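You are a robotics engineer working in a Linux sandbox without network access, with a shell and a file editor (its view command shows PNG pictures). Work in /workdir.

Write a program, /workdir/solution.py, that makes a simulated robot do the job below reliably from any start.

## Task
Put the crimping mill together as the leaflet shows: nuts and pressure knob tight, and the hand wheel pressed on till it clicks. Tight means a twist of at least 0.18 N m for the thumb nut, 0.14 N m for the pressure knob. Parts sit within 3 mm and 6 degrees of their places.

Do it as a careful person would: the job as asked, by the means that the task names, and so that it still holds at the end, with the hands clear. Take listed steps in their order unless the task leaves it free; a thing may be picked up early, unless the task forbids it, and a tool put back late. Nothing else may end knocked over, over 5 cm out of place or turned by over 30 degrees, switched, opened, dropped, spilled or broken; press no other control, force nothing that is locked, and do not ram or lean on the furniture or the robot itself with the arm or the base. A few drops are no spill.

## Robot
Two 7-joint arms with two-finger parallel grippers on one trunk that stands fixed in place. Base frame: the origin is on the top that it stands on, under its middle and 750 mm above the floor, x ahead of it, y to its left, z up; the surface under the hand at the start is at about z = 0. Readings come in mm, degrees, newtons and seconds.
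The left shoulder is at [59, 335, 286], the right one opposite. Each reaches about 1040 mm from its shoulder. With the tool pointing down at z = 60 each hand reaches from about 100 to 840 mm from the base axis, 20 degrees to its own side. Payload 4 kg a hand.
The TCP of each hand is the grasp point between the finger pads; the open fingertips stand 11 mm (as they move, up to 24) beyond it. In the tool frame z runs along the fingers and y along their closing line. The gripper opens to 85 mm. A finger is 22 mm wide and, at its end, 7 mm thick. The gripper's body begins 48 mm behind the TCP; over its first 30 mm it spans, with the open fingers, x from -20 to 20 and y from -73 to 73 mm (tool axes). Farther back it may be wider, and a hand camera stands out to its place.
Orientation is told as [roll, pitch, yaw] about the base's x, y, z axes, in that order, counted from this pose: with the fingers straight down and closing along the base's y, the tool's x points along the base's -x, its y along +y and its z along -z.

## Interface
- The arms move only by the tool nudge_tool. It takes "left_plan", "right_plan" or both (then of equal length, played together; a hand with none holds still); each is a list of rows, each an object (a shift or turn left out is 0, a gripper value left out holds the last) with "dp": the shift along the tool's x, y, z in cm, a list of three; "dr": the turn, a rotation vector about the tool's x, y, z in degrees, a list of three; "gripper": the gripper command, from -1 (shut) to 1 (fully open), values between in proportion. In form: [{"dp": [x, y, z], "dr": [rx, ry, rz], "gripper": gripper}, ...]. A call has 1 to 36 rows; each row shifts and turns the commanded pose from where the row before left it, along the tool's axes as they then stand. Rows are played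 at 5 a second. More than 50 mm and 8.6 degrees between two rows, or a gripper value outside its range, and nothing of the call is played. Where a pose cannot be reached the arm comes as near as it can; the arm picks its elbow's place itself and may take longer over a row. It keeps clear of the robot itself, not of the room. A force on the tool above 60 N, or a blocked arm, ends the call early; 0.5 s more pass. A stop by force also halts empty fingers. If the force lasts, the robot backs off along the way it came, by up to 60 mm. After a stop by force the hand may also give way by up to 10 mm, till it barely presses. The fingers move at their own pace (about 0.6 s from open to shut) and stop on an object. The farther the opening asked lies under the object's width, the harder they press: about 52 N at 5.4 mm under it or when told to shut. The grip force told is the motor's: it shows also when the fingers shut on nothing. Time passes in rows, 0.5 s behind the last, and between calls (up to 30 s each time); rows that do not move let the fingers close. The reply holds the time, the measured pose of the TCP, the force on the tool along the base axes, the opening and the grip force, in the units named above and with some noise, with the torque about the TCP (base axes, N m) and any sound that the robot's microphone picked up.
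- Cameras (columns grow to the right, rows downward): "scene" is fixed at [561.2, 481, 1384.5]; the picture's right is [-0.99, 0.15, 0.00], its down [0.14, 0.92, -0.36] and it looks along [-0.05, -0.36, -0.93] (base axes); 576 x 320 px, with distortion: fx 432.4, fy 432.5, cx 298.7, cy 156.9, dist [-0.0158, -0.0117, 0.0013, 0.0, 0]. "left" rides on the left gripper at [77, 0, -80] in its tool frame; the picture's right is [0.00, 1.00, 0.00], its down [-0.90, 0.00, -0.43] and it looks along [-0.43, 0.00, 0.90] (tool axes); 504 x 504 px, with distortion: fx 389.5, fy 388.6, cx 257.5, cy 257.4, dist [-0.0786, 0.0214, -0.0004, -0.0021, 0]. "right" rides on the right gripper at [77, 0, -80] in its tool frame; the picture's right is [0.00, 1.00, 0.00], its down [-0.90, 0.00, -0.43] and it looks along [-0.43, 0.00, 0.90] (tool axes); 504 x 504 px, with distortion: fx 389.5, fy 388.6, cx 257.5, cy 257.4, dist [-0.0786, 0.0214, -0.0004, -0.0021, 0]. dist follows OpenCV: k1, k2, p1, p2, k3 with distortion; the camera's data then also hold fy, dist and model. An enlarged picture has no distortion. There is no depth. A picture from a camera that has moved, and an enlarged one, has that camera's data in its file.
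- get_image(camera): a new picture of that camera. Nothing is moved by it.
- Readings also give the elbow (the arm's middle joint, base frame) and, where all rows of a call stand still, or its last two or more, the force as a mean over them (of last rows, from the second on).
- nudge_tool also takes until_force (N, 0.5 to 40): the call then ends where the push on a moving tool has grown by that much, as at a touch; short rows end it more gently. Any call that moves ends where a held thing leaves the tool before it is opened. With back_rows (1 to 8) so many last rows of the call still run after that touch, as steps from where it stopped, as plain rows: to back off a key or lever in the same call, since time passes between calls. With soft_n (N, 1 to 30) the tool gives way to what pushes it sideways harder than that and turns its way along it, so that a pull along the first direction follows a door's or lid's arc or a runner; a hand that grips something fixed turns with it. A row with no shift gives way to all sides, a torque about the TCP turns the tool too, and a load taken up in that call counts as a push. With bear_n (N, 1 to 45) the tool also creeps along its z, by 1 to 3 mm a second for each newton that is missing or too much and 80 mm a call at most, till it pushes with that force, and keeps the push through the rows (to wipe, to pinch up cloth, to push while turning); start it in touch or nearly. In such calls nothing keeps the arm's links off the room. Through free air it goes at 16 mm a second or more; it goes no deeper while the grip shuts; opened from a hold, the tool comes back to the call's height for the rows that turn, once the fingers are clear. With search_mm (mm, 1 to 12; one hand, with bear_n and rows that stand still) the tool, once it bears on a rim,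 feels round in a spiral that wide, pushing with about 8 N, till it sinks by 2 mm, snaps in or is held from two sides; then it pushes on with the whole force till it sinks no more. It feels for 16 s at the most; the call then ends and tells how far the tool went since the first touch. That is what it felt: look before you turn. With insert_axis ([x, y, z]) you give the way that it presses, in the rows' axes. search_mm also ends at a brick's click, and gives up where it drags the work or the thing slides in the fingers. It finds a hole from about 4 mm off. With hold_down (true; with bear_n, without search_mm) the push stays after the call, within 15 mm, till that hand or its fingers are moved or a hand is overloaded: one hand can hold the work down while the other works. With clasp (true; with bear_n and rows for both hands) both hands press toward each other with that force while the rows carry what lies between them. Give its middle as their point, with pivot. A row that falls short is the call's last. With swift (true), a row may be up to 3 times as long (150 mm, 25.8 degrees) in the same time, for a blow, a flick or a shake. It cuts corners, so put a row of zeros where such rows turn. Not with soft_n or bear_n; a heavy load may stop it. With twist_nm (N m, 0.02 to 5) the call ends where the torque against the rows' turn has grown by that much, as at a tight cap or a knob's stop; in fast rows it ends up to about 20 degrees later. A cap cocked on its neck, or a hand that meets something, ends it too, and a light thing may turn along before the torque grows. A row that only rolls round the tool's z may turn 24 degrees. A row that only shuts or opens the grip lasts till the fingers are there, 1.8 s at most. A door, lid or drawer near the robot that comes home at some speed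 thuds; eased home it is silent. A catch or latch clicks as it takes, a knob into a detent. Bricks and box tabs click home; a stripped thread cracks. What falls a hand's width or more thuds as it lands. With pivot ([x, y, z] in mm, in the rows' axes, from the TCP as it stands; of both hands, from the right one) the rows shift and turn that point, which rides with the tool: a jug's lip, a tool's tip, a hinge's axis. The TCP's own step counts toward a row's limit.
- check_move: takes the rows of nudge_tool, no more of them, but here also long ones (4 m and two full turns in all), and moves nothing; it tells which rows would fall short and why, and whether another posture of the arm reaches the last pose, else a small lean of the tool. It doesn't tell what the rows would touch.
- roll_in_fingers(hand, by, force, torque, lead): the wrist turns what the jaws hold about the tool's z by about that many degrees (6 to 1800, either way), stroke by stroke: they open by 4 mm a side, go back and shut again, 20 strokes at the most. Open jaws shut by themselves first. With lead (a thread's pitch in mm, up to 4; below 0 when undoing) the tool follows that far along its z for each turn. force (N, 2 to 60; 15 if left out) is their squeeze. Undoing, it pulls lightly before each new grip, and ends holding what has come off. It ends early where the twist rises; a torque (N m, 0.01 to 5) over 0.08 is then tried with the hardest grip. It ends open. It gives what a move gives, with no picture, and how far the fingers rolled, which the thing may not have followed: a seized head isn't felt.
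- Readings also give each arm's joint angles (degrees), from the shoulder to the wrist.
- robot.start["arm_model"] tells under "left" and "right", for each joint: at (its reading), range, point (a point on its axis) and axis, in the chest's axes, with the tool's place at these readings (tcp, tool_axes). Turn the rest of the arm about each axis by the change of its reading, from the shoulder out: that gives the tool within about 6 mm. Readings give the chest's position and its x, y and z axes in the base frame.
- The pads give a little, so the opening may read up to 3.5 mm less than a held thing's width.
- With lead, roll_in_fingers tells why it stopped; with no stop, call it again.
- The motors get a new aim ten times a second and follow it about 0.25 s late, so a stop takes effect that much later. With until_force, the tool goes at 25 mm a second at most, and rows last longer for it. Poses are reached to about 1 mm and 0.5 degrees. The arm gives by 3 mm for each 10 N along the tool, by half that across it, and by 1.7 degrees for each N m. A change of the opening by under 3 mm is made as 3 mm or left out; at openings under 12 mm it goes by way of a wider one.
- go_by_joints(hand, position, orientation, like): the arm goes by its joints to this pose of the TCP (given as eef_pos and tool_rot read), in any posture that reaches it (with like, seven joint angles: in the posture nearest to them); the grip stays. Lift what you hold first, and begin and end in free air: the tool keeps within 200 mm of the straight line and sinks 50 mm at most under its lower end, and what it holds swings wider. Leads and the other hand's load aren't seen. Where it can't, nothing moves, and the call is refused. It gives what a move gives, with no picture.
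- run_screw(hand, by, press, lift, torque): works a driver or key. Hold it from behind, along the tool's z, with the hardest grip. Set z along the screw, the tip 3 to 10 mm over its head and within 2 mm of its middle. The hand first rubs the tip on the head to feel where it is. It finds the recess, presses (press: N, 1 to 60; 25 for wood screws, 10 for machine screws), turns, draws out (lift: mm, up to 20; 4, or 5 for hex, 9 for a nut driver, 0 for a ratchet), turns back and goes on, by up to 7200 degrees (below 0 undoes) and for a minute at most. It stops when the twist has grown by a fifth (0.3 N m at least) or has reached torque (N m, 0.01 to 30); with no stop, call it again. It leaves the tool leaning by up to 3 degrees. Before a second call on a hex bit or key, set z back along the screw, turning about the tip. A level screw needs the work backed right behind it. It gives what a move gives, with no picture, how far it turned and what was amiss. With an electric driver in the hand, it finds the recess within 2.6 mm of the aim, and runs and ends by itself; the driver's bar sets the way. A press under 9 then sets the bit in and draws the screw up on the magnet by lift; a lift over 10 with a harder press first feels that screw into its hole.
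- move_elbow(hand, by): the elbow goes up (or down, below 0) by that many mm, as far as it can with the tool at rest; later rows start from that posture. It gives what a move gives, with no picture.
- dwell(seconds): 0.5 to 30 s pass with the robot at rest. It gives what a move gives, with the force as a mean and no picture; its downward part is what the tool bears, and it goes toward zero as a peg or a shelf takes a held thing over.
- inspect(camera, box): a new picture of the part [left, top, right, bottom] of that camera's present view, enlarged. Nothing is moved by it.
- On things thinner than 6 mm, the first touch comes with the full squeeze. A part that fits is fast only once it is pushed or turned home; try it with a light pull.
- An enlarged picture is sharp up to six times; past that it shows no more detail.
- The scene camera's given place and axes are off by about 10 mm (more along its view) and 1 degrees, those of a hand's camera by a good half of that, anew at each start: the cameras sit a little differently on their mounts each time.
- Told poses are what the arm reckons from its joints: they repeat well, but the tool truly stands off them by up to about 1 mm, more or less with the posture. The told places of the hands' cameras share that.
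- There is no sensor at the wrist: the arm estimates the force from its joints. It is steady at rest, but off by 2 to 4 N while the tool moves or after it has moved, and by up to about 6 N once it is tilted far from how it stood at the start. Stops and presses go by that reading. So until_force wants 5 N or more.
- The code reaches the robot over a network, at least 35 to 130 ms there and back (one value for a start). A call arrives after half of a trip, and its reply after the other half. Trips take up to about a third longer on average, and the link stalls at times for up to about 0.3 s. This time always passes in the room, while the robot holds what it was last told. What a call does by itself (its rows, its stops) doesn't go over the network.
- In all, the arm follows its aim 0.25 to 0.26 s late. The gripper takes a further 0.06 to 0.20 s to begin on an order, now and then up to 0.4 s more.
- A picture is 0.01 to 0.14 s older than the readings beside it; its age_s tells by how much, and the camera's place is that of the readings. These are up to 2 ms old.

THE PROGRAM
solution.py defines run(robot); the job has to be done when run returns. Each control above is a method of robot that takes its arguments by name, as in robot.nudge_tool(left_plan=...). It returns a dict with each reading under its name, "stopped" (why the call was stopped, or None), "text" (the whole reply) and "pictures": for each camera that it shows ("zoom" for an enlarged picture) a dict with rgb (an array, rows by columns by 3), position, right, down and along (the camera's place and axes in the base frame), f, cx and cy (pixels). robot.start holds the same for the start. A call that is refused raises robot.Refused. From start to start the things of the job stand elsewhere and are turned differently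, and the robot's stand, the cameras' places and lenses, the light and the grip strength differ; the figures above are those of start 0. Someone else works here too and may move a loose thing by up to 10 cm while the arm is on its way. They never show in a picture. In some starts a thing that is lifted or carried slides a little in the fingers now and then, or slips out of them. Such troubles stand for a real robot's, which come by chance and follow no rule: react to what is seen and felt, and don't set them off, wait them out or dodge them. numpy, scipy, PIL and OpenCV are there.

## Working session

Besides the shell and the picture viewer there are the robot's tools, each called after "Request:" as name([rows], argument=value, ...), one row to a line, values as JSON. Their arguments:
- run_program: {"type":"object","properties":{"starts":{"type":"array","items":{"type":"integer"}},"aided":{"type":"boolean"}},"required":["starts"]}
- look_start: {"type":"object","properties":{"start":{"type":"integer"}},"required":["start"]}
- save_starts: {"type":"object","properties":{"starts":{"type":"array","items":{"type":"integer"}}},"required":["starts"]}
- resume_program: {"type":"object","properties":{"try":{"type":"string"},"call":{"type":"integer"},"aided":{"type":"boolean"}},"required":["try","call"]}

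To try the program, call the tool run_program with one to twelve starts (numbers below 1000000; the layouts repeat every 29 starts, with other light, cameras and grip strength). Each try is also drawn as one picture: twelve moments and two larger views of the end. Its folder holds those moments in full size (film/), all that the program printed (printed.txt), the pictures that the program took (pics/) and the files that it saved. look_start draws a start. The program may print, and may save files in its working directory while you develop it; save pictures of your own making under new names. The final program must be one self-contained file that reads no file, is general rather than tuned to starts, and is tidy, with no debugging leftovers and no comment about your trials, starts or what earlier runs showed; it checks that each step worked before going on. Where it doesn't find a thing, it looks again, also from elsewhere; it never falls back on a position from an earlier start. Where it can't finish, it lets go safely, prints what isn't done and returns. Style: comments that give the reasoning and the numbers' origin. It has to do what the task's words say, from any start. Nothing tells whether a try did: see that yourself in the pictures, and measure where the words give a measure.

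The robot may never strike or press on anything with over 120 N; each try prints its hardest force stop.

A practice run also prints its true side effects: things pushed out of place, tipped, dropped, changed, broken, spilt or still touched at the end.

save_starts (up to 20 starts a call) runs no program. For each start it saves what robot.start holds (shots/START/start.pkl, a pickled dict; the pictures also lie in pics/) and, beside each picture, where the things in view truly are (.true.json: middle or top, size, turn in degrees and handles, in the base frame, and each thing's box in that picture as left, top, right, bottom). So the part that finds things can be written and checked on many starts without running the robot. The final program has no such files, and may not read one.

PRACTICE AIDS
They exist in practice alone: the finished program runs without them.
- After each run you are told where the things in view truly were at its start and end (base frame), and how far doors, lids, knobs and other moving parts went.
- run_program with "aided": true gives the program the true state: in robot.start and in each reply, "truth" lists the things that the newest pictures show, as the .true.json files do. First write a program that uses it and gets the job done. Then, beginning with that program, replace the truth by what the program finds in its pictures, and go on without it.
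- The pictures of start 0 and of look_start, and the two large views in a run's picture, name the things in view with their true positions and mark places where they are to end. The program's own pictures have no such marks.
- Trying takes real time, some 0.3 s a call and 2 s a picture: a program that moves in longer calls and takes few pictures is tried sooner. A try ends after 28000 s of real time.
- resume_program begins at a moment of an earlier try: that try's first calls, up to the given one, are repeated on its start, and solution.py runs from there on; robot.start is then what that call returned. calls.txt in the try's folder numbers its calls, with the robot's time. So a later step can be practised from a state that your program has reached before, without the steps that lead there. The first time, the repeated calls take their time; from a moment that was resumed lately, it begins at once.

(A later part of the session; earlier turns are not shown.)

```bash
cd /workdir; ls runs | tail -30; ls runs/032_start128; tail -30 runs/032_start128/printed.txt | cut -c1-200; echo; tail -30 runs/032_start128/log.txt | cut -c1-200; tail -5 runs/032_start128/calls.txt | cut -c1-300
```

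```text
029_start60
029_start62
029_start64
029_start68
029_start73
029_start74
029_start77
029_start80
030_start109
030_start111
030_start113
030_start88
030_start90
030_start92
030_start93
030_start94
030_start97
031_start90
032_start120
032_start121
032_start122
032_start124
032_start125
032_start127
032_start128
032_start129
032_start130
032_start133
032_start134
032_start136
calls.txt
film
film.png
log.txt
pics
printed.txt
s0028_leaf.jpg
s0038_leaf.jpg
solution.py

      #48 t=85.2 real=2.6 nudge_ r n=15  p=[454.7, 54.0, 214.6] r=[27.8, 12.3, -157.1] F=[0.5, 2.5, -1.0] M=[-0.16, -0.13, 0.03] w=85.2 g=0.1  j=[82, 46, 44, 72, 0, 73, -27]
      #49 t=86.8 real=1.2 move_e r n=0 {'by': 300} p=[454.6, 54.2, 214.8] r=[27.7, 12.3, -157.0] F=[1.6, 2.1, 0.1] M=[-0.1, 0.05, -0.03] w=85.2 g=0.2 ['right hand out of reach, approached as far as th
      #51 t=90.8 real=2.8 nudge_ r n=16  p=[485.5, -67.7, 228.4] r=[0.3, -0.1, 99.9] F=[0.4, 2.5, -0.5] M=[-0.48, 0.06, 0.04] w=85.2 g=0.2  j=[52, 32, 35, 82, -19, 72, -96]
   mount right [ -2.23   1.82 -10.06   0.28  -0.41   0.39] frame [477.62 -24.6    0.08   0.     0.   137.92]
      #53 t=101.5 real=7.0 nudge_ r n=17  p=[419.5, -594.9, 365.2] r=[-0.1, -0.2, 144.0] F=[1.1, 2.0, 0.3] M=[-0.05, 0.07, 0.14] w=85.2 g=0.1  j=[-9, 21, 42, 74, -14, 90, 13]
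      #54 t=102.9 real=1.1 move_e r n=0 {'by': 300} p=[419.6, -594.5, 365.4] r=[-0.1, -0.1, 144.0] F=[1.3, 1.7, -0.1] M=[-0.04, 0.07, 0.09] w=85.2 g=0.1 ['right hand out of reach, approached as far as
      #55 t=110.0 real=5.1 nudge_ l n=32  p=[437.5, -40.2, 228.6] r=[0.1, -0.2, 20.1] F=[0.6, 1.4, 0.1] M=[-0.24, 0.02, -0.05] w=85.2 g=0.0  j=[26, 37, -33, 74, 20, 74, 100]
      #57 t=113.3 real=2.3 nudge_ l n=13  p=[549.1, -3.7, 217.3] r=[25.4, 16.8, 104.0] F=[-1.5, -1.3, -1.7] M=[0.14, -0.02, -0.15] w=85.2 g=0.1  j=[12, 54, -23, 49, -10, 89, 53]
      #59 t=117.1 real=2.5 nudge_ l n=15  p=[518.9, 74.6, 198.2] r=[28.7, -9.7, -162.7] F=[-0.7, -1.2, -0.7] M=[0.05, -0.13, -0.06] w=85.2 g=0.2  j=[8, 31, -6, 95, -34, 52, -12]
      #61 t=121.4 real=3.0 nudge_ l n=18  p=[398.0, -67.7, 209.9] r=[-29.7, 5.0, 98.9] F=[0.4, -0.9, 0.7] M=[0.13, -0.08, -0.03] w=85.2 g=0.1  j=[70, 26, 8, 100, 34, 45, -7]
      #63 t=125.2 real=2.6 nudge_ l n=15  p=[454.4, -74.4, 225.3] r=[-13.8, 27.0, -163.3] F=[1.6, -0.4, 2.5] M=[-0.11, 0.06, 0.11] w=85.2 g=0.1  j=[74, 45, 28, 66, 11, 78, -76]
      #65 t=128.9 real=2.6 nudge_ l n=15  p=[529.1, 77.6, 193.3] r=[-25.2, -16.7, -76.4] F=[0.5, 0.0, -2.4] M=[-0.12, 0.27, -0.12] w=85.2 g=0.1  j=[24, 47, 22, 66, -39, 91, -99]
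   mount left [ 0.71  2.53 -4.45 -0.67  0.01  0.22] frame [477.75 -23.4   -0.03   0.     0.   137.86]
      #67 t=141.5 real=9.3 nudge_ l n=14  p=[233.5, 143.5, 310.9] r=[-2.4, 29.9, -140.7] F=[1.0, -0.1, 1.5] M=[0.09, 0.01, 0.07] w=85.2 g=0.0  j=[89, 2, 12, 112, 25, 84, -124]
   recognise tray 0.87 [220.69 149.61  -0.26]
      #69 t=143.5 real=1.4 nudge_ l n=4  p=[183.7, 96.5, 360.8] r=[-3.2, 29.9, -141.0] F=[0.7, 0.3, 0.9] M=[-0.04, -0.13, -0.01] w=85.2 g=0.1 
      #74 t=146.1 real=1.8 nudge_ l n=7  p=[193.4, 239.9, 302.6] r=[13.1, 7.5, -119.0] F=[0.7, -1.4, -0.3] M=[0.17, -0.04, -0.04] w=85.2 g=0.0 
   recognise tray 0.87 [221.   149.5    0.17]
   read yoke merit 0.95 at [178.5  43.5  18.4] tilt 0
   read yoke merit 0.95 at [178.5  43.5  18.4] tilt 0
   read yoke merit 0.38 at [151.5  70.5  18.3] tilt 0
   read pressure bar merit 0.86 at [231.4  96.3  17.8] tilt 1
   read pressure bar merit 0.39 at [115.1 227.8  18.7] tilt 90
   read pressure bar merit 0.40 at [111.9 224.7  18.8] tilt 90
   read delivery table merit 0.65 at [367.9 200.1  24.7] tilt 1
   read delivery table merit 0.44 at [362.7 189.9  25. ] tilt 1
   read delivery table merit 0.45 at [362.6 190.   25. ] tilt 1
   read feed table merit 0.80 at [288.1 145.8  25.8] tilt 0
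   read feed table merit 0.28 at [300.3 158.1  25.7] tilt 0
   read feed table merit 0.19 at [224.8 306.2  25.1] tilt 78
74 146.1 s nudge_tool
75 146.2 s inspect
76 146.3 s inspect
77 146.4 s inspect
78 146.4 s inspect
```

```bash
cd /workdir/dev; wc m*.py x_*.py
```

```text
   287   1624  12906 m0_geom.py
   378   2806  19414 m1_parts.py
   165   1142   9391 m2_fit.py
   322   2151  17506 m3_arm.py
   204   1309  10143 m4_plan.py
   233   1748  13672 m5_find.py
   329   2191  18726 m6_room.py
   587   3984  33681 m7_job.py
     9     44    400 m9_run.py
    14     22    598 mosaic.py
    42    288   2597 x_col.py
    17    108   1095 x_drop.py
    29    193   1817 x_exp.py
   123    998   8586 x_log.py
     3     11    148 x_res.py
     3      8     84 x_run.py
  2745  18627 150764 total
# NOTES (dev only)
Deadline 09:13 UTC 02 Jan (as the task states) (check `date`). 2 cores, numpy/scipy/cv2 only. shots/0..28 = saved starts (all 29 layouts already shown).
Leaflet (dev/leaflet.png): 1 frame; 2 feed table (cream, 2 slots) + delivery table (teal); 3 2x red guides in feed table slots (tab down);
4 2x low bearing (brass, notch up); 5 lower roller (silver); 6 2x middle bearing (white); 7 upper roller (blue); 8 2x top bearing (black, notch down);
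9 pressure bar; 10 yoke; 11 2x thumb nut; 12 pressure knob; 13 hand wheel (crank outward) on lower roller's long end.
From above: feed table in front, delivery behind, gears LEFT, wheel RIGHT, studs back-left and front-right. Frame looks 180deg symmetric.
R(tool)=Rz(yaw)Ry(pitch)Rx(roll)@diag(-1,1,-1). Arms mirrored; j7=0 when yaw=azimuth(from shoulder)+180; j7 rises with yaw for RIGHT, falls for LEFT. nudge returns no pictures; picture ~0.4s real.
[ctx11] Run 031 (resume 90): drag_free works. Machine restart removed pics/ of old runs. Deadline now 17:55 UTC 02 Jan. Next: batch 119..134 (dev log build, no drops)
```

```bash
cd /workdir/dev; cat m5_find.py m6_room.py
```

```text
# ---------------------------------------------------------------- searching pictures
def between(value, low, high, slack):
    """1 from low to high, falling to 0 within the slack."""
    return np.clip(1 + np.minimum(value - low, high - value) / slack, 0, 1)


def likeness(view, rgb, colour):
    """How well pixels of a view fit a colour, 0 to 1."""
    hue, chroma, light = cv2.split(cv2.cvtColor(rgb.astype(np.float32) / view.white, cv2.COLOR_RGB2HSV))
    hues, chromas, lights = COLOURS[colour]
    fits = between(chroma, *chromas, 0.1) * between(light, *lights, 0.12)
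    return fits * between(wrap(hue - np.mean(hues)), -np.ptp(hues) / 2, np.ptp(hues) / 2, 8) if hues else fits


# Hue in degrees, saturation and brightness, as measured in pictures that were scaled to make the table white.
COLOURS = {"crimson": ((332, 350), (0.33, 0.9), (0.2, 2)), "red": ((357, 372), (0.4, 1), (0.3, 2)),
           "brass": ((36, 56), (0.5, 1), (0.15, 2)), "teal": ((175, 195), (0.18, 0.5), (0.4, 2)),
           "blue": ((200, 225), (0.3, 1), (0.1, 2)), "black": (None, (0, 0.3), (0, 0.48)),
           "pale": (None, (0, 0.08), (0.72, 2)), "steel": (None, (0, 0.12), (0.4, 2)),
           "cream": (None, (0, 0.17), (0.68, 2)), "grey": ((200, 260), (0.04, 0.15), (0.55, 0.88))}
DIRECTIONS = 12   # into so many directions the edges are sorted


class Chart:
    """A view redrawn on a level plane: a layer of edges for each direction, and one for each of some colours."""

    def __init__(self, view, centre, half, height, cell, colours, uncovered):
        self.eye, self.height, self.cell = view.camera[:3, 3], height, cell
        self.corner, size = np.array(centre[:2]) - half, int(2 * half / cell) + 1
        x, y = self.corner[:, None, None] + cell * np.mgrid[:size, :size]
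        pixels = view.project(np.dstack([x, y, np.full(x.shape, height)])).astype(np.float32)
        coarse = cell * view.scale_at((*centre[:2], height))
        level = int(np.clip(np.log2(coarse * 1.1), 0, 3))
        flat = cv2.remap(view.level(level), pixels, None, cv2.INTER_LINEAR, borderMode=cv2.BORDER_REPLICATE)
        along_x, along_y = (cv2.Sobel(flat, -1, *order, scale=1 / 8) for order in ((0, 1), (1, 0)))
        doubled = ((along_x + 1j * along_y) ** 2).sum(2)
        strength, across = np.sqrt(np.abs(doubled)).astype(np.float32), np.angle(doubled) / 2
        step = np.dstack([np.sin(across), np.cos(across)]).astype(np.float32)
        grid = np.dstack(np.mgrid[:size, :size][::-1]).astype(np.float32)
        crest = np.all([strength >= 0.9 * cv2.remap(strength, grid + side * step, None, cv2.INTER_LINEAR) for side in SIDES], 0)
        inside = ((pixels > 2) & (pixels < view.size - 2)).all(2)
        sure = np.sqrt(np.clip((strength - FAINT) / (PLAIN - FAINT), 0, 1)) * crest * inside
        layers = []
        for direction in np.arange(DIRECTIONS) * np.pi / DIRECTIONS:
            edges = (sure * np.maximum(np.cos(2 * (across - direction)), 0) ** 3).astype(np.float32)
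            layers.append(np.maximum(edges, 0.7 * cv2.dilate(edges, np.ones((3, 3)))))
        rgb = cv2.remap(view.rgb, pixels, None, cv2.INTER_LINEAR)
        free = inside * cv2.remap(uncovered, pixels, None, cv2.INTER_NEAREST)
        self.layer_of = {colour: DIRECTIONS + n for n, colour in enumerate(colours)}
        self.layers = (255 * np.array(layers + [likeness(view, rgb, colour) * free for colour in colours])).astype(np.uint8)

    def cells(self, points):
        """Where points of the room show on the chart, in cells."""
        on_plane = self.eye + (points - self.eye) * (self.height - self.eye[2]) / (points[:, 2:] - self.eye[2])
        return (on_plane[:, :2] - self.corner) / self.cell

    def tinted_near(self, place, cells):
        low, high = (np.clip((place - self.corner) / self.cell + side * cells, 0, None).astype(int) for side in SIDES)
        return (self.layers[DIRECTIONS:, low[0]:high[0], low[1]:high[1]] > 128).sum((1, 2)).min() > 20

    def scores(self, kind, pose, reach):
        """How well a thing matches at each shift of up to reach cells from the pose."""
        eye = carry(inverse(pose), self.eye)
        points, tangents, _ = kind.shape.sketch(eye)
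        cells = self.cells(carry(pose, points))
        along = self.cells(carry(pose, points + tangents)) - cells
        directions = np.rint(np.arctan2(along[:, 0], -along[:, 1]) * DIRECTIONS / np.pi).astype(int) % DIRECTIONS
        windows = np.lib.stride_tricks.sliding_window_view(self.layers, (2 * reach + 1,) * 2, axis=(1, 2))

        def mean(layers, cells):
            x, y = np.clip(np.rint(cells).astype(int) - reach, 0, windows.shape[1] - 1).T
            return windows[layers, x, y].sum(0, np.uint16) / (255 * len(cells))

        tints = [mean(self.layer_of[colour], self.cells(carry(pose, patch))) for colour, patch in kind.patches(eye)]
        return mean(directions, cells) * np.prod(0.2 + 0.8 * np.array(tints), axis=0) ** (1 / len(tints))


def search(view, kind, rests, centre, reach, count=1, allowed=None, others=(), fineness=40):
    """The best poses of a thing whose middle lies within reach mm of the centre: [(score, pose)].

    rests are the ways that it may lie, as poses over the origin; each is tried at all headings.
    """
    if not rests:
        return []
    cell = max(1.0, kind.radius / fineness)
    height = np.mean([carry(rest, kind.middle)[2] for rest in rests])
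    uncovered = view.uncovered(others, min(carry(rest, kind.shape.skin)[:, 2].min() for rest in rests))
    colours = {kind.colour, *["black"] * any(kind.black)}
    chart = Chart(view, centre, reach + 1.8 * kind.radius + 10, height, cell, colours, uncovered)
    # A template holds only as far as the parallax of the thing's height stays within a cell or two.
    span = min(reach, 2 * cell * (chart.eye[2] - height) / max(height, 15))
    steps = np.linspace(-1, 1, 2 * int(np.ceil(reach / span)) + 1)[1::2] * reach
    span = int(np.ceil(reach / len(steps) / cell))
    found = []
    for x, y in itertools.product(centre[0] + steps, centre[1] + steps):
        if not chart.tinted_near((x, y), span + kind.radius / cell):
            continue
        for rest in rests:
            period = kind.period(rest)
            for yaw in np.linspace(0, period, max(1, int(np.radians(period) * kind.radius / (2.5 * cell))), endpoint=False):
                pose = shift(x, y, 0) @ turn(EZ, yaw) @ rest
                if allowed and not allowed(pose):
                    continue
                scores = chart.scores(kind, pose, span)
                best = np.unravel_index(scores.argmax(), scores.shape)
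                found.append((scores[best], shift(*(np.array(best) - span) * cell, 0) @ pose))
    kept = []
    for score, pose in sorted(found, key=lambda entry: -entry[0]):
        if all(kind.unlike(pose, other) for _, other in kept):
            kept.append((score, pose))
            if len(kept) == count:
                break
    return kept


def recognise(views, kind, rests, centre, reach, spread, allowed=None, others=()):
    """The best Fit of a large thing near the centre, from the two likeliest poses in the first view."""
    return max((settle(kind.shape, pose, views, max(3, kind.radius / 20), spread, others)
                for _, pose in search(views[0], kind, rests, centre, reach, 2, allowed, others)),
               key=lambda fit: fit.support, default=Fit(shift(*centre[:2], 0)))


def merit(fit, kind, views, others, whole=True):
    """How surely a fit shows this kind of thing, 0 to 1: by its edges, its colours, and whether it is in view as a whole."""
    tints, in_view = {}, []
    for view in views:
        for colour, patch in kind.patches(carry(inverse(fit.pose), view.camera[:3, 3])):
            points = carry(fit.pose, patch)
            seen = view.shows(points, others)
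            in_view += list(seen)
            if seen.any():
                x, y = view.project(points[seen]).astype(int).T
                tints.setdefault(colour, []).extend(likeness(view, view.rgb[y, x][None], colour)[0])
    tint = min((np.mean(shares) for shares in tints.values()), default=0)
    return fit.support * min(1.0, 0.4 + tint) * min(1.0, 0.4 + np.mean(in_view) + (not whole))


def read_part(views, kind, place, floor, others, known=()):
    """How a part lies that shows within 8 mm of the place, on a floor of this height: (merit, pose).

    known are further poses that it may have.
    """
    resting = [shift(0, 0, floor) @ rest for rest in kind.rests] + kind.stored
    # A small part may lie tipped on a tray's rim, by up to 30 degrees.
    tipped = [kind.laid(turn(turn(EZ, way)[:3, 0], 24) @ rest, max(floor, 4)) for rest in kind.rests
              for way in range(0, 360, 45) if kind.radius < 25]
    starts = []
    for view in views:
        likely = search(view, kind, resting, place, 8, 3, None, others)
        likely += search(view, kind, resting[:1], place, 8, 1, None, others)
        starts += [(start, (4, 4, 0.7, 0.7, 0.7, 6), 1.0) for _, start in likely]
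        likely = likely[:2] + search(view, kind, tipped, place, 8, 3, None, others)
        starts += [(start, (4, 4, 4, 6, 6, 6), 0.95) for _, start in likely]
    starts += [(start, (4, 4, 4, 6, 6, 6), 0.95) for start in known]

    def reading(start, spread, odds, matcher=fit_edges):
        prior = information_about(inverse(start) @ shift(carry(start, kind.middle)), spread)
        fit = matcher(kind.shape, start, views, max(3, kind.radius / 20), prior, others)
        # An underside has fewer edges to miss, so it needs better support to be believed; so does what reaches into the floor.
        odds *= 1 if kind.tilt(fit.pose) < 37 else 0.92
        odds *= np.interp(floor - carry(fit.pose, kind.shape.skin)[:, 2].min(), (2.5, 5), (1, 0.8))
        return merit(fit, kind, views, others) * odds, fit.pose

    if not starts:
        return 0.0, None
    best = max(starts, key=lambda entry: reading(*entry)[0])
    return max(reading(*best), reading(*best, settle), key=lambda entry: entry[0])


def likely_places(views, kind, rests, centre, reach, others):
    """Up to three places within reach mm of the centre where the views seem to show such a part."""
    found = []
    for view in views:
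        starts = []
        for _, pose in search(view, kind, rests, centre, reach, 40, None, others):
            if len(starts) < 6 and all(np.linalg.norm(pose[:3, 3] - other[:3, 3]) > 15 for other in starts):
                starts.append(pose)
        fits = [fit_edges(kind.shape, start, views, max(3, kind.radius / 20), (4, 4, 4, 6, 6, 6), others) for start in starts]
        found += [(merit(fit, kind, views, others), carry(fit.pose, kind.middle)) for fit in fits]
    places = []
    for _, middle in sorted(found, key=lambda entry: -entry[0]):
        if len(places) < 3 and all(np.linalg.norm(middle - place) > 10 for place in places):
            places.append(middle)
    return places


def read_tumbled(views, kind, centre, reach, others):
    """How a part lies that has fallen within reach mm of the centre, and may lean on anything there: (merit, pose)."""
    ways, rough, fits = [shift(0, 0, BASE_TOP) @ way for way in kind.attitudes], max(4, kind.radius / 9), []

    def loose(start):
        return information_about(inverse(start) @ shift(carry(start, kind.middle)), (8, 8, 8, 10, 10, 10))

    for view in views:
        for _, pose in search(view, kind, ways, centre, reach, 40, None, others, fineness=20):
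            # One view leaves open how far off it is, so it is tried at several heights along the sight.
            sight = view.camera[:3, 3] - carry(pose, kind.middle)
            for start in (shift(sight * height / sight[2]) @ pose for height in (-14, -4, 6, 19, 33)):
                fit = fit_edges(kind.shape, start, views, rough, loose(start), others)
                fits.append((merit(fit, kind, views, others), fit.pose))
    best = [settle(kind.shape, pose, views, rough, loose(pose), others) for _, pose in sorted(fits, key=lambda fit: -fit[0])[:4]]
    return max(((merit(fit, kind, views, others), fit.pose) for fit in best), key=lambda entry: entry[0], default=(0.0, None))


def marks_in(views):
    """The places in the room of the marks that both views show."""
    found = [cv2.SIFT_create(contrastThreshold=0.02).detectAndCompute(cv2.cvtColor(view.rgb, cv2.COLOR_RGB2GRAY), None)
             for view in views]
    pairs = cv2.BFMatcher(crossCheck=True).match(found[0][1], found[1][1]) if all(len(marks) for marks, _ in found) else []
    if not pairs:
        return np.zeros((0, 3))
    a = unit(views[0].ray([found[0][0][pair.queryIdx].pt for pair in pairs]))
    b = unit(views[1].ray([found[1][0][pair.trainIdx].pt for pair in pairs]))
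    base, square = views[1].camera[:3, 3] - views[0].camera[:3, 3], np.cross(a, b)
    points = views[0].camera[:3, 3] + a * (dot(np.cross(base, b), square) / (dot(square, square) + 1e-9))[:, None]
    return points[np.abs(unit(square) @ base) < 3]


def leaflet_in(views):
    """The leaflet's pose from the printed marks that lie in a plane of its lean, or None if they are too few."""
    points = marks_in(views)
    points = points[(points[:, 2] > 8) & (points[:, 2] < TALLEST)]
    most, best = 25, None
    for yaw in range(360):
        local = carry(turn(EZ, -yaw), points)
        foot = local[:, 1] - local[:, 2] / np.tan(np.radians(LEAFLET_LEAN))
        agree = np.abs(foot - foot[:, None]) < 4
        if agree.sum(1).max(initial=0) > most:
            on = agree[agree.sum(1).argmax()]
            most, best = on.sum(), turn(EZ, yaw) @ shift(np.percentile(local[on, 0], (1, 99)).mean(), foot[on].mean(), 0)
    return best


# ---------------------------------------------------------------- what is known of the room
SURE = 0.57     # the merit from which a part counts as seen; what merely looks like one stays below that
LEVEL = [np.eye(4)]
# What lies in and round each tray. The first two lie on the fixtures in the tray's +y half.
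CONTENTS = {ROLLER_TRAY: (UPPER, LOWER, GUIDE, LOW, TOP, MIDDLE), YOKE_TRAY: (YOKE, BAR, DELIVERY, FEED, WHEEL, KNOB, NUT)}
MILL_FLOORS = (BASE_TOP, TABLE_TOP, YOKE_TOP)       # the level faces of the mill, on which a part could come to lie


class Room:
    """The two hands and all that they have seen."""

    def __init__(self, robot):
        self.link = Link(robot)
        self.hands = [Hand(self.link, side) for side in ("left", "right")]
        self.stand, self.frame, self.leaflet = Thing(STAND, np.eye(4)), None, None
        self.trays, self.parts = [], []

    def standing(self, *without):
        """All things whose place is known and that no hand holds, but for these."""
        held = [hand.load for hand in self.hands]
        return [thing for thing in (self.stand, self.frame, self.leaflet, *self.trays, *self.parts)
                if thing and not thing.lost and thing not in held and thing not in without]

    def fitted(self):
        return [thing for thing in self.parts if thing.seat is not None]
< truncated lines 259-305 >
....frame.pose = pose
        for thing in self.fitted():
            thing.pose = pose @ thing.seat

    # -------- where the hands go
    def other(self, hand):
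        return self.hands[1 - self.hands.index(hand)]

    def hand_for(self, point):
        return min(self.hands, key=lambda hand: np.linalg.norm(hand.shoulder - point))

    def make_way_for(self, hand):
        idle = self.other(hand)
        if apart(idle.pose, idle.rest)[0] > 20:
            idle.go_home(self.relief())
        # A wrist that has passed through straight is bent the other way, and would soon come to its joints' ends.
        if hand.reading("joint angles")[5] < 0 and not hand.load:
            hand.go_home(self.relief())

    def viewpoints(self, hand, point, distances):
        """Poses of the tool, within easy reach, that have the point in the middle of the picture: (poses, costs)."""
        poses = np.array([shift(point - carry(pose @ NOMINAL_MOUNT, distance * EZ)) @ pose
                          for distance in distances for pose in pointing_down(15, 30)])
        costs, relief, outline = hand.strain(poses), self.relief(), hand.outline()[::3]
        usable = [n for n in np.flatnonzero(costs < 2) if relief.lift(carry(poses[n], outline), 12) < -15]
        return poses[usable], costs[usable]

    def go_over(self, hand, point, distance, sight=-EZ, unlike=None):
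        """Aims the camera at a point, as nearly along the sight as the arm allows, but from beside an unlike view."""
        self.make_way_for(hand)
        poses, costs = self.viewpoints(hand, point, (distance, distance + 50))
        if not len(poses):
            raise Trouble(f"the {hand.side} camera can't be aimed at {np.round(point)}")
        sights = (poses @ NOMINAL_MOUNT)[:, :3, 2]
        costs = costs + 12 * (1 - sights @ unit(sight)) + 0.004 * apart_in_turn(hand.pose, poses)
        if unlike:
            costs += 8 * np.maximum(0.45 - np.linalg.norm(sights - unlike.camera[:3, 2], axis=1), 0)
        hand.travel(poses[costs.argmin()], self.relief())

    def views_over(self, place, distance=420):
        """Two sharp views of a place on the table, 25 degrees apart. From 420 mm they show all within 250 mm of it."""
        hand = self.hand_for(place)
        self.go_over(hand, place, distance)
        first = hand.panorama()
        self.go_over(hand, place, distance, unlike=first)
        return [first, hand.panorama()]

    # -------- the frame, and the cameras by it
    def likely_frame_places(self):
        if self.frame:
            yield self.frame.pose[:3, 3]
        for hand in self.hands:
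            hand.go_home(self.relief())
        picture = self.link.call("get_image", camera="scene")["pictures"]["scene"]
        scene = View(picture["rgb"], picture["f"], (picture["cx"], picture["cy"]),
                     upright(picture["down"], picture["along"], picture["position"]))
        # The frame has to stand where both hands reach it.
        yield from (pose[:3, 3] for _, pose in search(scene, self.mill(), LEVEL, (500, 0), 400, 3))
        yield from np.array(list(itertools.product((550, 350), (0, -220, 220), (0,))), float)

    def find_frame(self):
        for place in self.likely_frame_places():
            hand = next((hand for hand in self.hands if hand.load), self.hand_for(place))
            self.go_over(hand, place, 420)
            views = [hand.look()]
            if self.frame and self.sight_frame(views):
                return
            fit = recognise(views, self.mill(), LEVEL, place, 130, (10, 10, 10, 2, 2, 10))
            if fit.support > 0.4:
                self.frame = self.frame or Thing(FRAME, fit.pose)
                # The frame is the same when turned by half, but the parts on it keep their sides.
                before = self.frame.pose
                either = [levelled(fit.pose) @ twin for twin in FRAME.twins]
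                self.move_frame(min(either, key=lambda pose: apart(pose, before)[1]))
                if self.sight_frame(views):
                    return
                self.move_frame(before)
        raise Trouble("the frame isn't seen anywhere")

    def sight_frame(self, views):
        """Takes the frame's pose afresh from these pictures; False if they show that it isn't where it stood."""
        def match(shape, others):
            return settle(shape, self.frame.pose, views, 4, (3, 3, 1, 0.1, 0.1, 2), others, levelled(self.frame.pose), 0.6)

        fit = match(FRAME.shape, self.around(self.frame))
        # Where little of the frame shows, its parts have to bear it out. They have play, so they give a rougher pose.
        if self.fitted() and (fit.count < 100 or fit.support <= 0.5):
            whole = match(self.mill().shape, self.around(self.frame, without=self.fitted()))
            fit = fit if min(fit.support, whole.support) > 0.5 and apart(fit.pose, whole.pose)[0] < 4 else whole
        if fit.support > 0.5:
            self.move_frame(fit.pose)
        return fit.support > 0.5 or fit.count < 40

    def calibrate(self, hand, distance, count):
        """Finds how the camera truly sits on the hand: seen from all sides, the frame must stand at one place."""
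        self.make_way_for(hand)
        poses, costs = self.viewpoints(hand, self.frame.middle, (distance,))
        steep = (poses @ NOMINAL_MOUNT)[:, 2, 2] < -0.65
        poses, costs, chosen = poses[steep], costs[steep], []
        if len(poses) < count:
            raise Trouble(f"the {hand.side} camera can't be brought over the frame")
        for _ in range(count):      # each one as unlike the others as can be, in its turn and in its tilt
            unlike = [0.15 * apart_in_turn(pose, poses) + 57 * np.linalg.norm(poses[:, 2, :3] - pose[2, :3], axis=1)
                      for pose in chosen]
            chosen.append(poses[np.argmax(np.min(unlike, axis=0, initial=90) - 8 * costs)])
        views = []
        for goal in sorted(chosen, key=lambda pose: hand.outward * -wrist_roll(pose, hand.forearms(wrist_of(pose)))):
            hand.travel(goal, self.relief())
            views.append(hand.look(self.frame.middle, 270))
        for reach in (40, 10, 5):
            self.fit_mount(hand, views, reach)

    def fit_mount(self, hand, views, reach):
        """Brings the camera's mount and the frame's pose into line with views that are off by reach mm at most."""
        known = self.frame.pose
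        heights = [shift(0, 0, known[2, 3] + z * reach / 3) for z in (-1, 0, 1)]
        fits = [recognise([view], FRAME, heights, known[:3, 3], reach, (10, 10, 10, 2, 2, 3),
                          lambda pose: apart(pose, known)[1] < 25) for view in views]
        good = [(view, fit) for view, fit in zip(views, fits) if fit.support > max(0.4, 0.7 * max(f.support for f in fits))]
        if len(good) < 3:
            raise Trouble(f"the {hand.side} camera shows the frame in only {len(good)} pictures")
        # Beside what the picture leaves open, the arm's told pose is off by about 0.3 mm and 0.1 degrees.
        weights = [np.linalg.cholesky(np.linalg.inv(np.linalg.inv(fit.information) + np.diag([0.09] * 3 + [0.01] * 3))).T
                   for _, fit in good]
        sights = [(view.told, inverse(view.camera) @ fit.pose) for view, fit in good]

        def misses(x):
            mount, frame = small_move(x[:6]), known @ small_move(x[6:])
            each = [weight @ twist_of(inverse(frame) @ told @ mount @ seen) for weight, (told, seen) in zip(weights, sights)]
            # The frame stands level on the table; without that, its height would pass for the camera's.
            return np.concatenate([*each, x[:6] / (6, 6, 6, 0.6, 0.6, 0.6), frame[2, [0, 1, 3]] / (0.001, 0.001, 0.3)])

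        found = least_squares(misses, np.r_[twist_of(hand.mount), np.zeros(6)], loss="soft_l1", f_scale=2).x
        hand.mount = small_move(found[:6])
        self.move_frame(levelled(known @ small_move(found[6:])))
        for view in views:
            view.camera = view.told @ hand.mount

    # -------- leaflet, trays and parts
    def find_leaflet(self, hand):
        """The leaflet is what the hands could knock over. It faces the frame, so it is sought from over the frame."""
        centre = self.frame.pose[:3, 3]
        for turned in (0, 55, -55, 110, -110, 180):
            way = turn(EZ, heading(-centre) + turned)[:3, 0]
            point = centre + 280 * way + 120 * EZ
            for _ in range(3):
                views = self.stereo_views(hand, point, 0.4 * way - EZ)
                pose = leaflet_in(views) if views else None
                if pose is None:
                    break
                # Its ends are known only if all of it was in view.
                way, aimed, point = pose[:3, 1], point, carry(pose, LEAFLET.middle)
                if np.linalg.norm(point - aimed) < 70:
                    self.leaflet = Thing(LEAFLET, settle(LEAFLET.shape, pose, views, 8, (8, 3, 1, 0.2, 0.2, 1)).pose)
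                    hand.leaflet = self.other(hand).leaflet = self.leaflet.pose
                    return
        raise Trouble("the leaflet isn't seen, so the hands can't go down safely")

    def stereo_views(self, hand, point, sight):
        """Two views of a point, from places 90 mm apart with the camera turned alike; none if it is out of reach."""
        if not len(self.viewpoints(hand, point, (520, 570))[0]):
            return []
        self.go_over(hand, point, 520, sight)
        first = hand.panorama()
        beside = np.array([shift(90 * turn(EZ, way)[:3, 0]) @ hand.aim for way in range(0, 360, 45)])
        hand.travel(beside[np.argmin(hand.strain(beside) + np.abs((beside - hand.aim)[:, :3, 3] @ sight) / 40)], self.relief())
        return [first, hand.panorama()]

    def find_trays(self):
        """Looks all round the frame, first to its two sides along the leaflet, and lists what lies in each tray."""
        for way in (0, 180, 315, 225, 270):
            place = self.frame.pose[:3, 3] + 300 * (self.leaflet.pose @ turn(EZ, way))[:3, 0]
            if len(self.trays) == 2 or any(np.linalg.norm(tray.middle - place) < 200 for tray in self.trays):
                continue
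            hand, spread = self.hand_for(place), (10, 10, 2, 0.3, 0.3, 5)
            self.go_over(hand, place, 420)
            fit = recognise([hand.look()], BARE_TRAY, LEVEL, place, 130, spread)
            if fit.support > 0.4:
                views = self.views_over(fit.pose[:3, 3])
                fit = max(recognise(views, BARE_TRAY, LEVEL, fit.pose[:3, 3], 40, spread),
                          settle(BARE_TRAY.shape, fit.pose, views, 10, spread), key=lambda fit: fit.support)
                if fit.support > 0.6:
                    self.list_contents(Thing(BARE_TRAY, levelled(fit.pose)), views)

    def list_contents(self, tray, views):
        """Tells by what lies on its fixtures which tray this is and how it is turned, and lists its parts."""
        self.trays.append(tray)
        expected = PARTS
        for rank, (kind, contents) in itertools.product((0, 1), CONTENTS.items()):
            found = kind not in [other.kind for other in self.trays] and self.pick_out(views, contents[rank], tray.middle)
            if found:
                tray.kind, expected = kind, contents
                tray.pose = tray.pose @ turn(EZ, 180 * (carry(inverse(tray.pose), found[0].middle)[1] < 0))
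                break
        for kind in expected:
            self.pick_out(views, kind, tray.middle)

    def scenery(self):
        return [(thing.kind.shape, thing.pose) for thing in self.standing(*self.trays)]

    def pick_out(self, views, kind, centre):
        """Adds the missing parts of a kind that the views show within 250 mm of the centre, and returns them."""
        if not self.missing(kind):
            return []
        others = self.scenery()
        places = likely_places(views, kind, [shift(0, 0, 3) @ rest for rest in kind.rests] + kind.stored, centre, 250, others)
        if np.linalg.norm((centre - self.frame.middle)[:2]) < 150:
            for floor in MILL_FLOORS:
                rests = [shift(0, 0, floor) @ rest for rest in kind.rests]
                places += likely_places(views, kind, rests, self.frame.middle, 90, others)[:2]
        return self.admit(kind, [read_part(views, kind, place, self.floor_at(place), others) for place in places])

    def admit(self, kind, readings):
        """Adds the missing parts for which these readings (merit, pose) are sure enough, and returns them."""
        found = []
        for score, pose in sorted((reading for reading in readings if reading[0] > SURE), key=lambda reading: -reading[0]):
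            part = Thing(kind, pose)
            # Each time that a closer look has shown nothing at a place, it takes more to believe in a part there.
            doubt = 0.05 * sum(np.linalg.norm(part.middle - thing.middle) < 10 for thing in self.lost(kind))
            if score > SURE + doubt and self.missing(kind) and all(
                    np.linalg.norm(part.middle - thing.middle) > min(kind.radius, thing.kind.radius, 20)
                    for thing in self.parts if not thing.lost):
                found.append(part)
                self.parts.append(part)
        return found

    def seek(self, kind):
        """Looks for missing parts of a kind: where one was last, in the trays, on the mill, and then farther out."""
        trays = [tray.middle for tray in sorted(self.trays, key=lambda tray: kind not in CONTENTS.get(tray.kind, ()))]
        last = [thing.middle * (1, 1, 0) for thing in self.lost(kind)[-1:]]
        centres = [*last, *trays[:1], self.frame.pose[:3, 3], *trays[1:]]
        for distance in (420, 300):
            ring = [centre + 0.6 * distance * turn(EZ, way)[:3, 0] for centre in centres for way in range(0, 360, 60)]
            looked = []
            for place in (*centres, *ring):
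                if all(np.linalg.norm(place - other) > 0.3 * distance for other in looked) and len(
                        self.viewpoints(self.hand_for(place), place, (distance, distance + 50))[0]):
                    looked.append(place)
                    views = self.views_over(place, distance)
                    for sought in (kind, *(other for other in PARTS if other is not kind)):
                        self.pick_out(views, sought, place)
                    if self.missing(kind) and any(np.linalg.norm(place - other) < 0.65 * distance for other in last):
                        self.admit(kind, [read_tumbled(views, kind, place, 120, self.scenery())])
                    if not self.missing(kind):
                        return
        raise Impasse(f"a {kind.name} isn't seen anywhere")

    def survey(self):
        self.find_frame()
        hand = self.hand_for(self.frame.middle)
        if not self.leaflet:
            self.calibrate(hand, 400, 4)
            self.find_leaflet(hand)
        for hand in (hand, self.other(hand)):
            self.calibrate(hand, 280, 6)
        self.find_trays()
```

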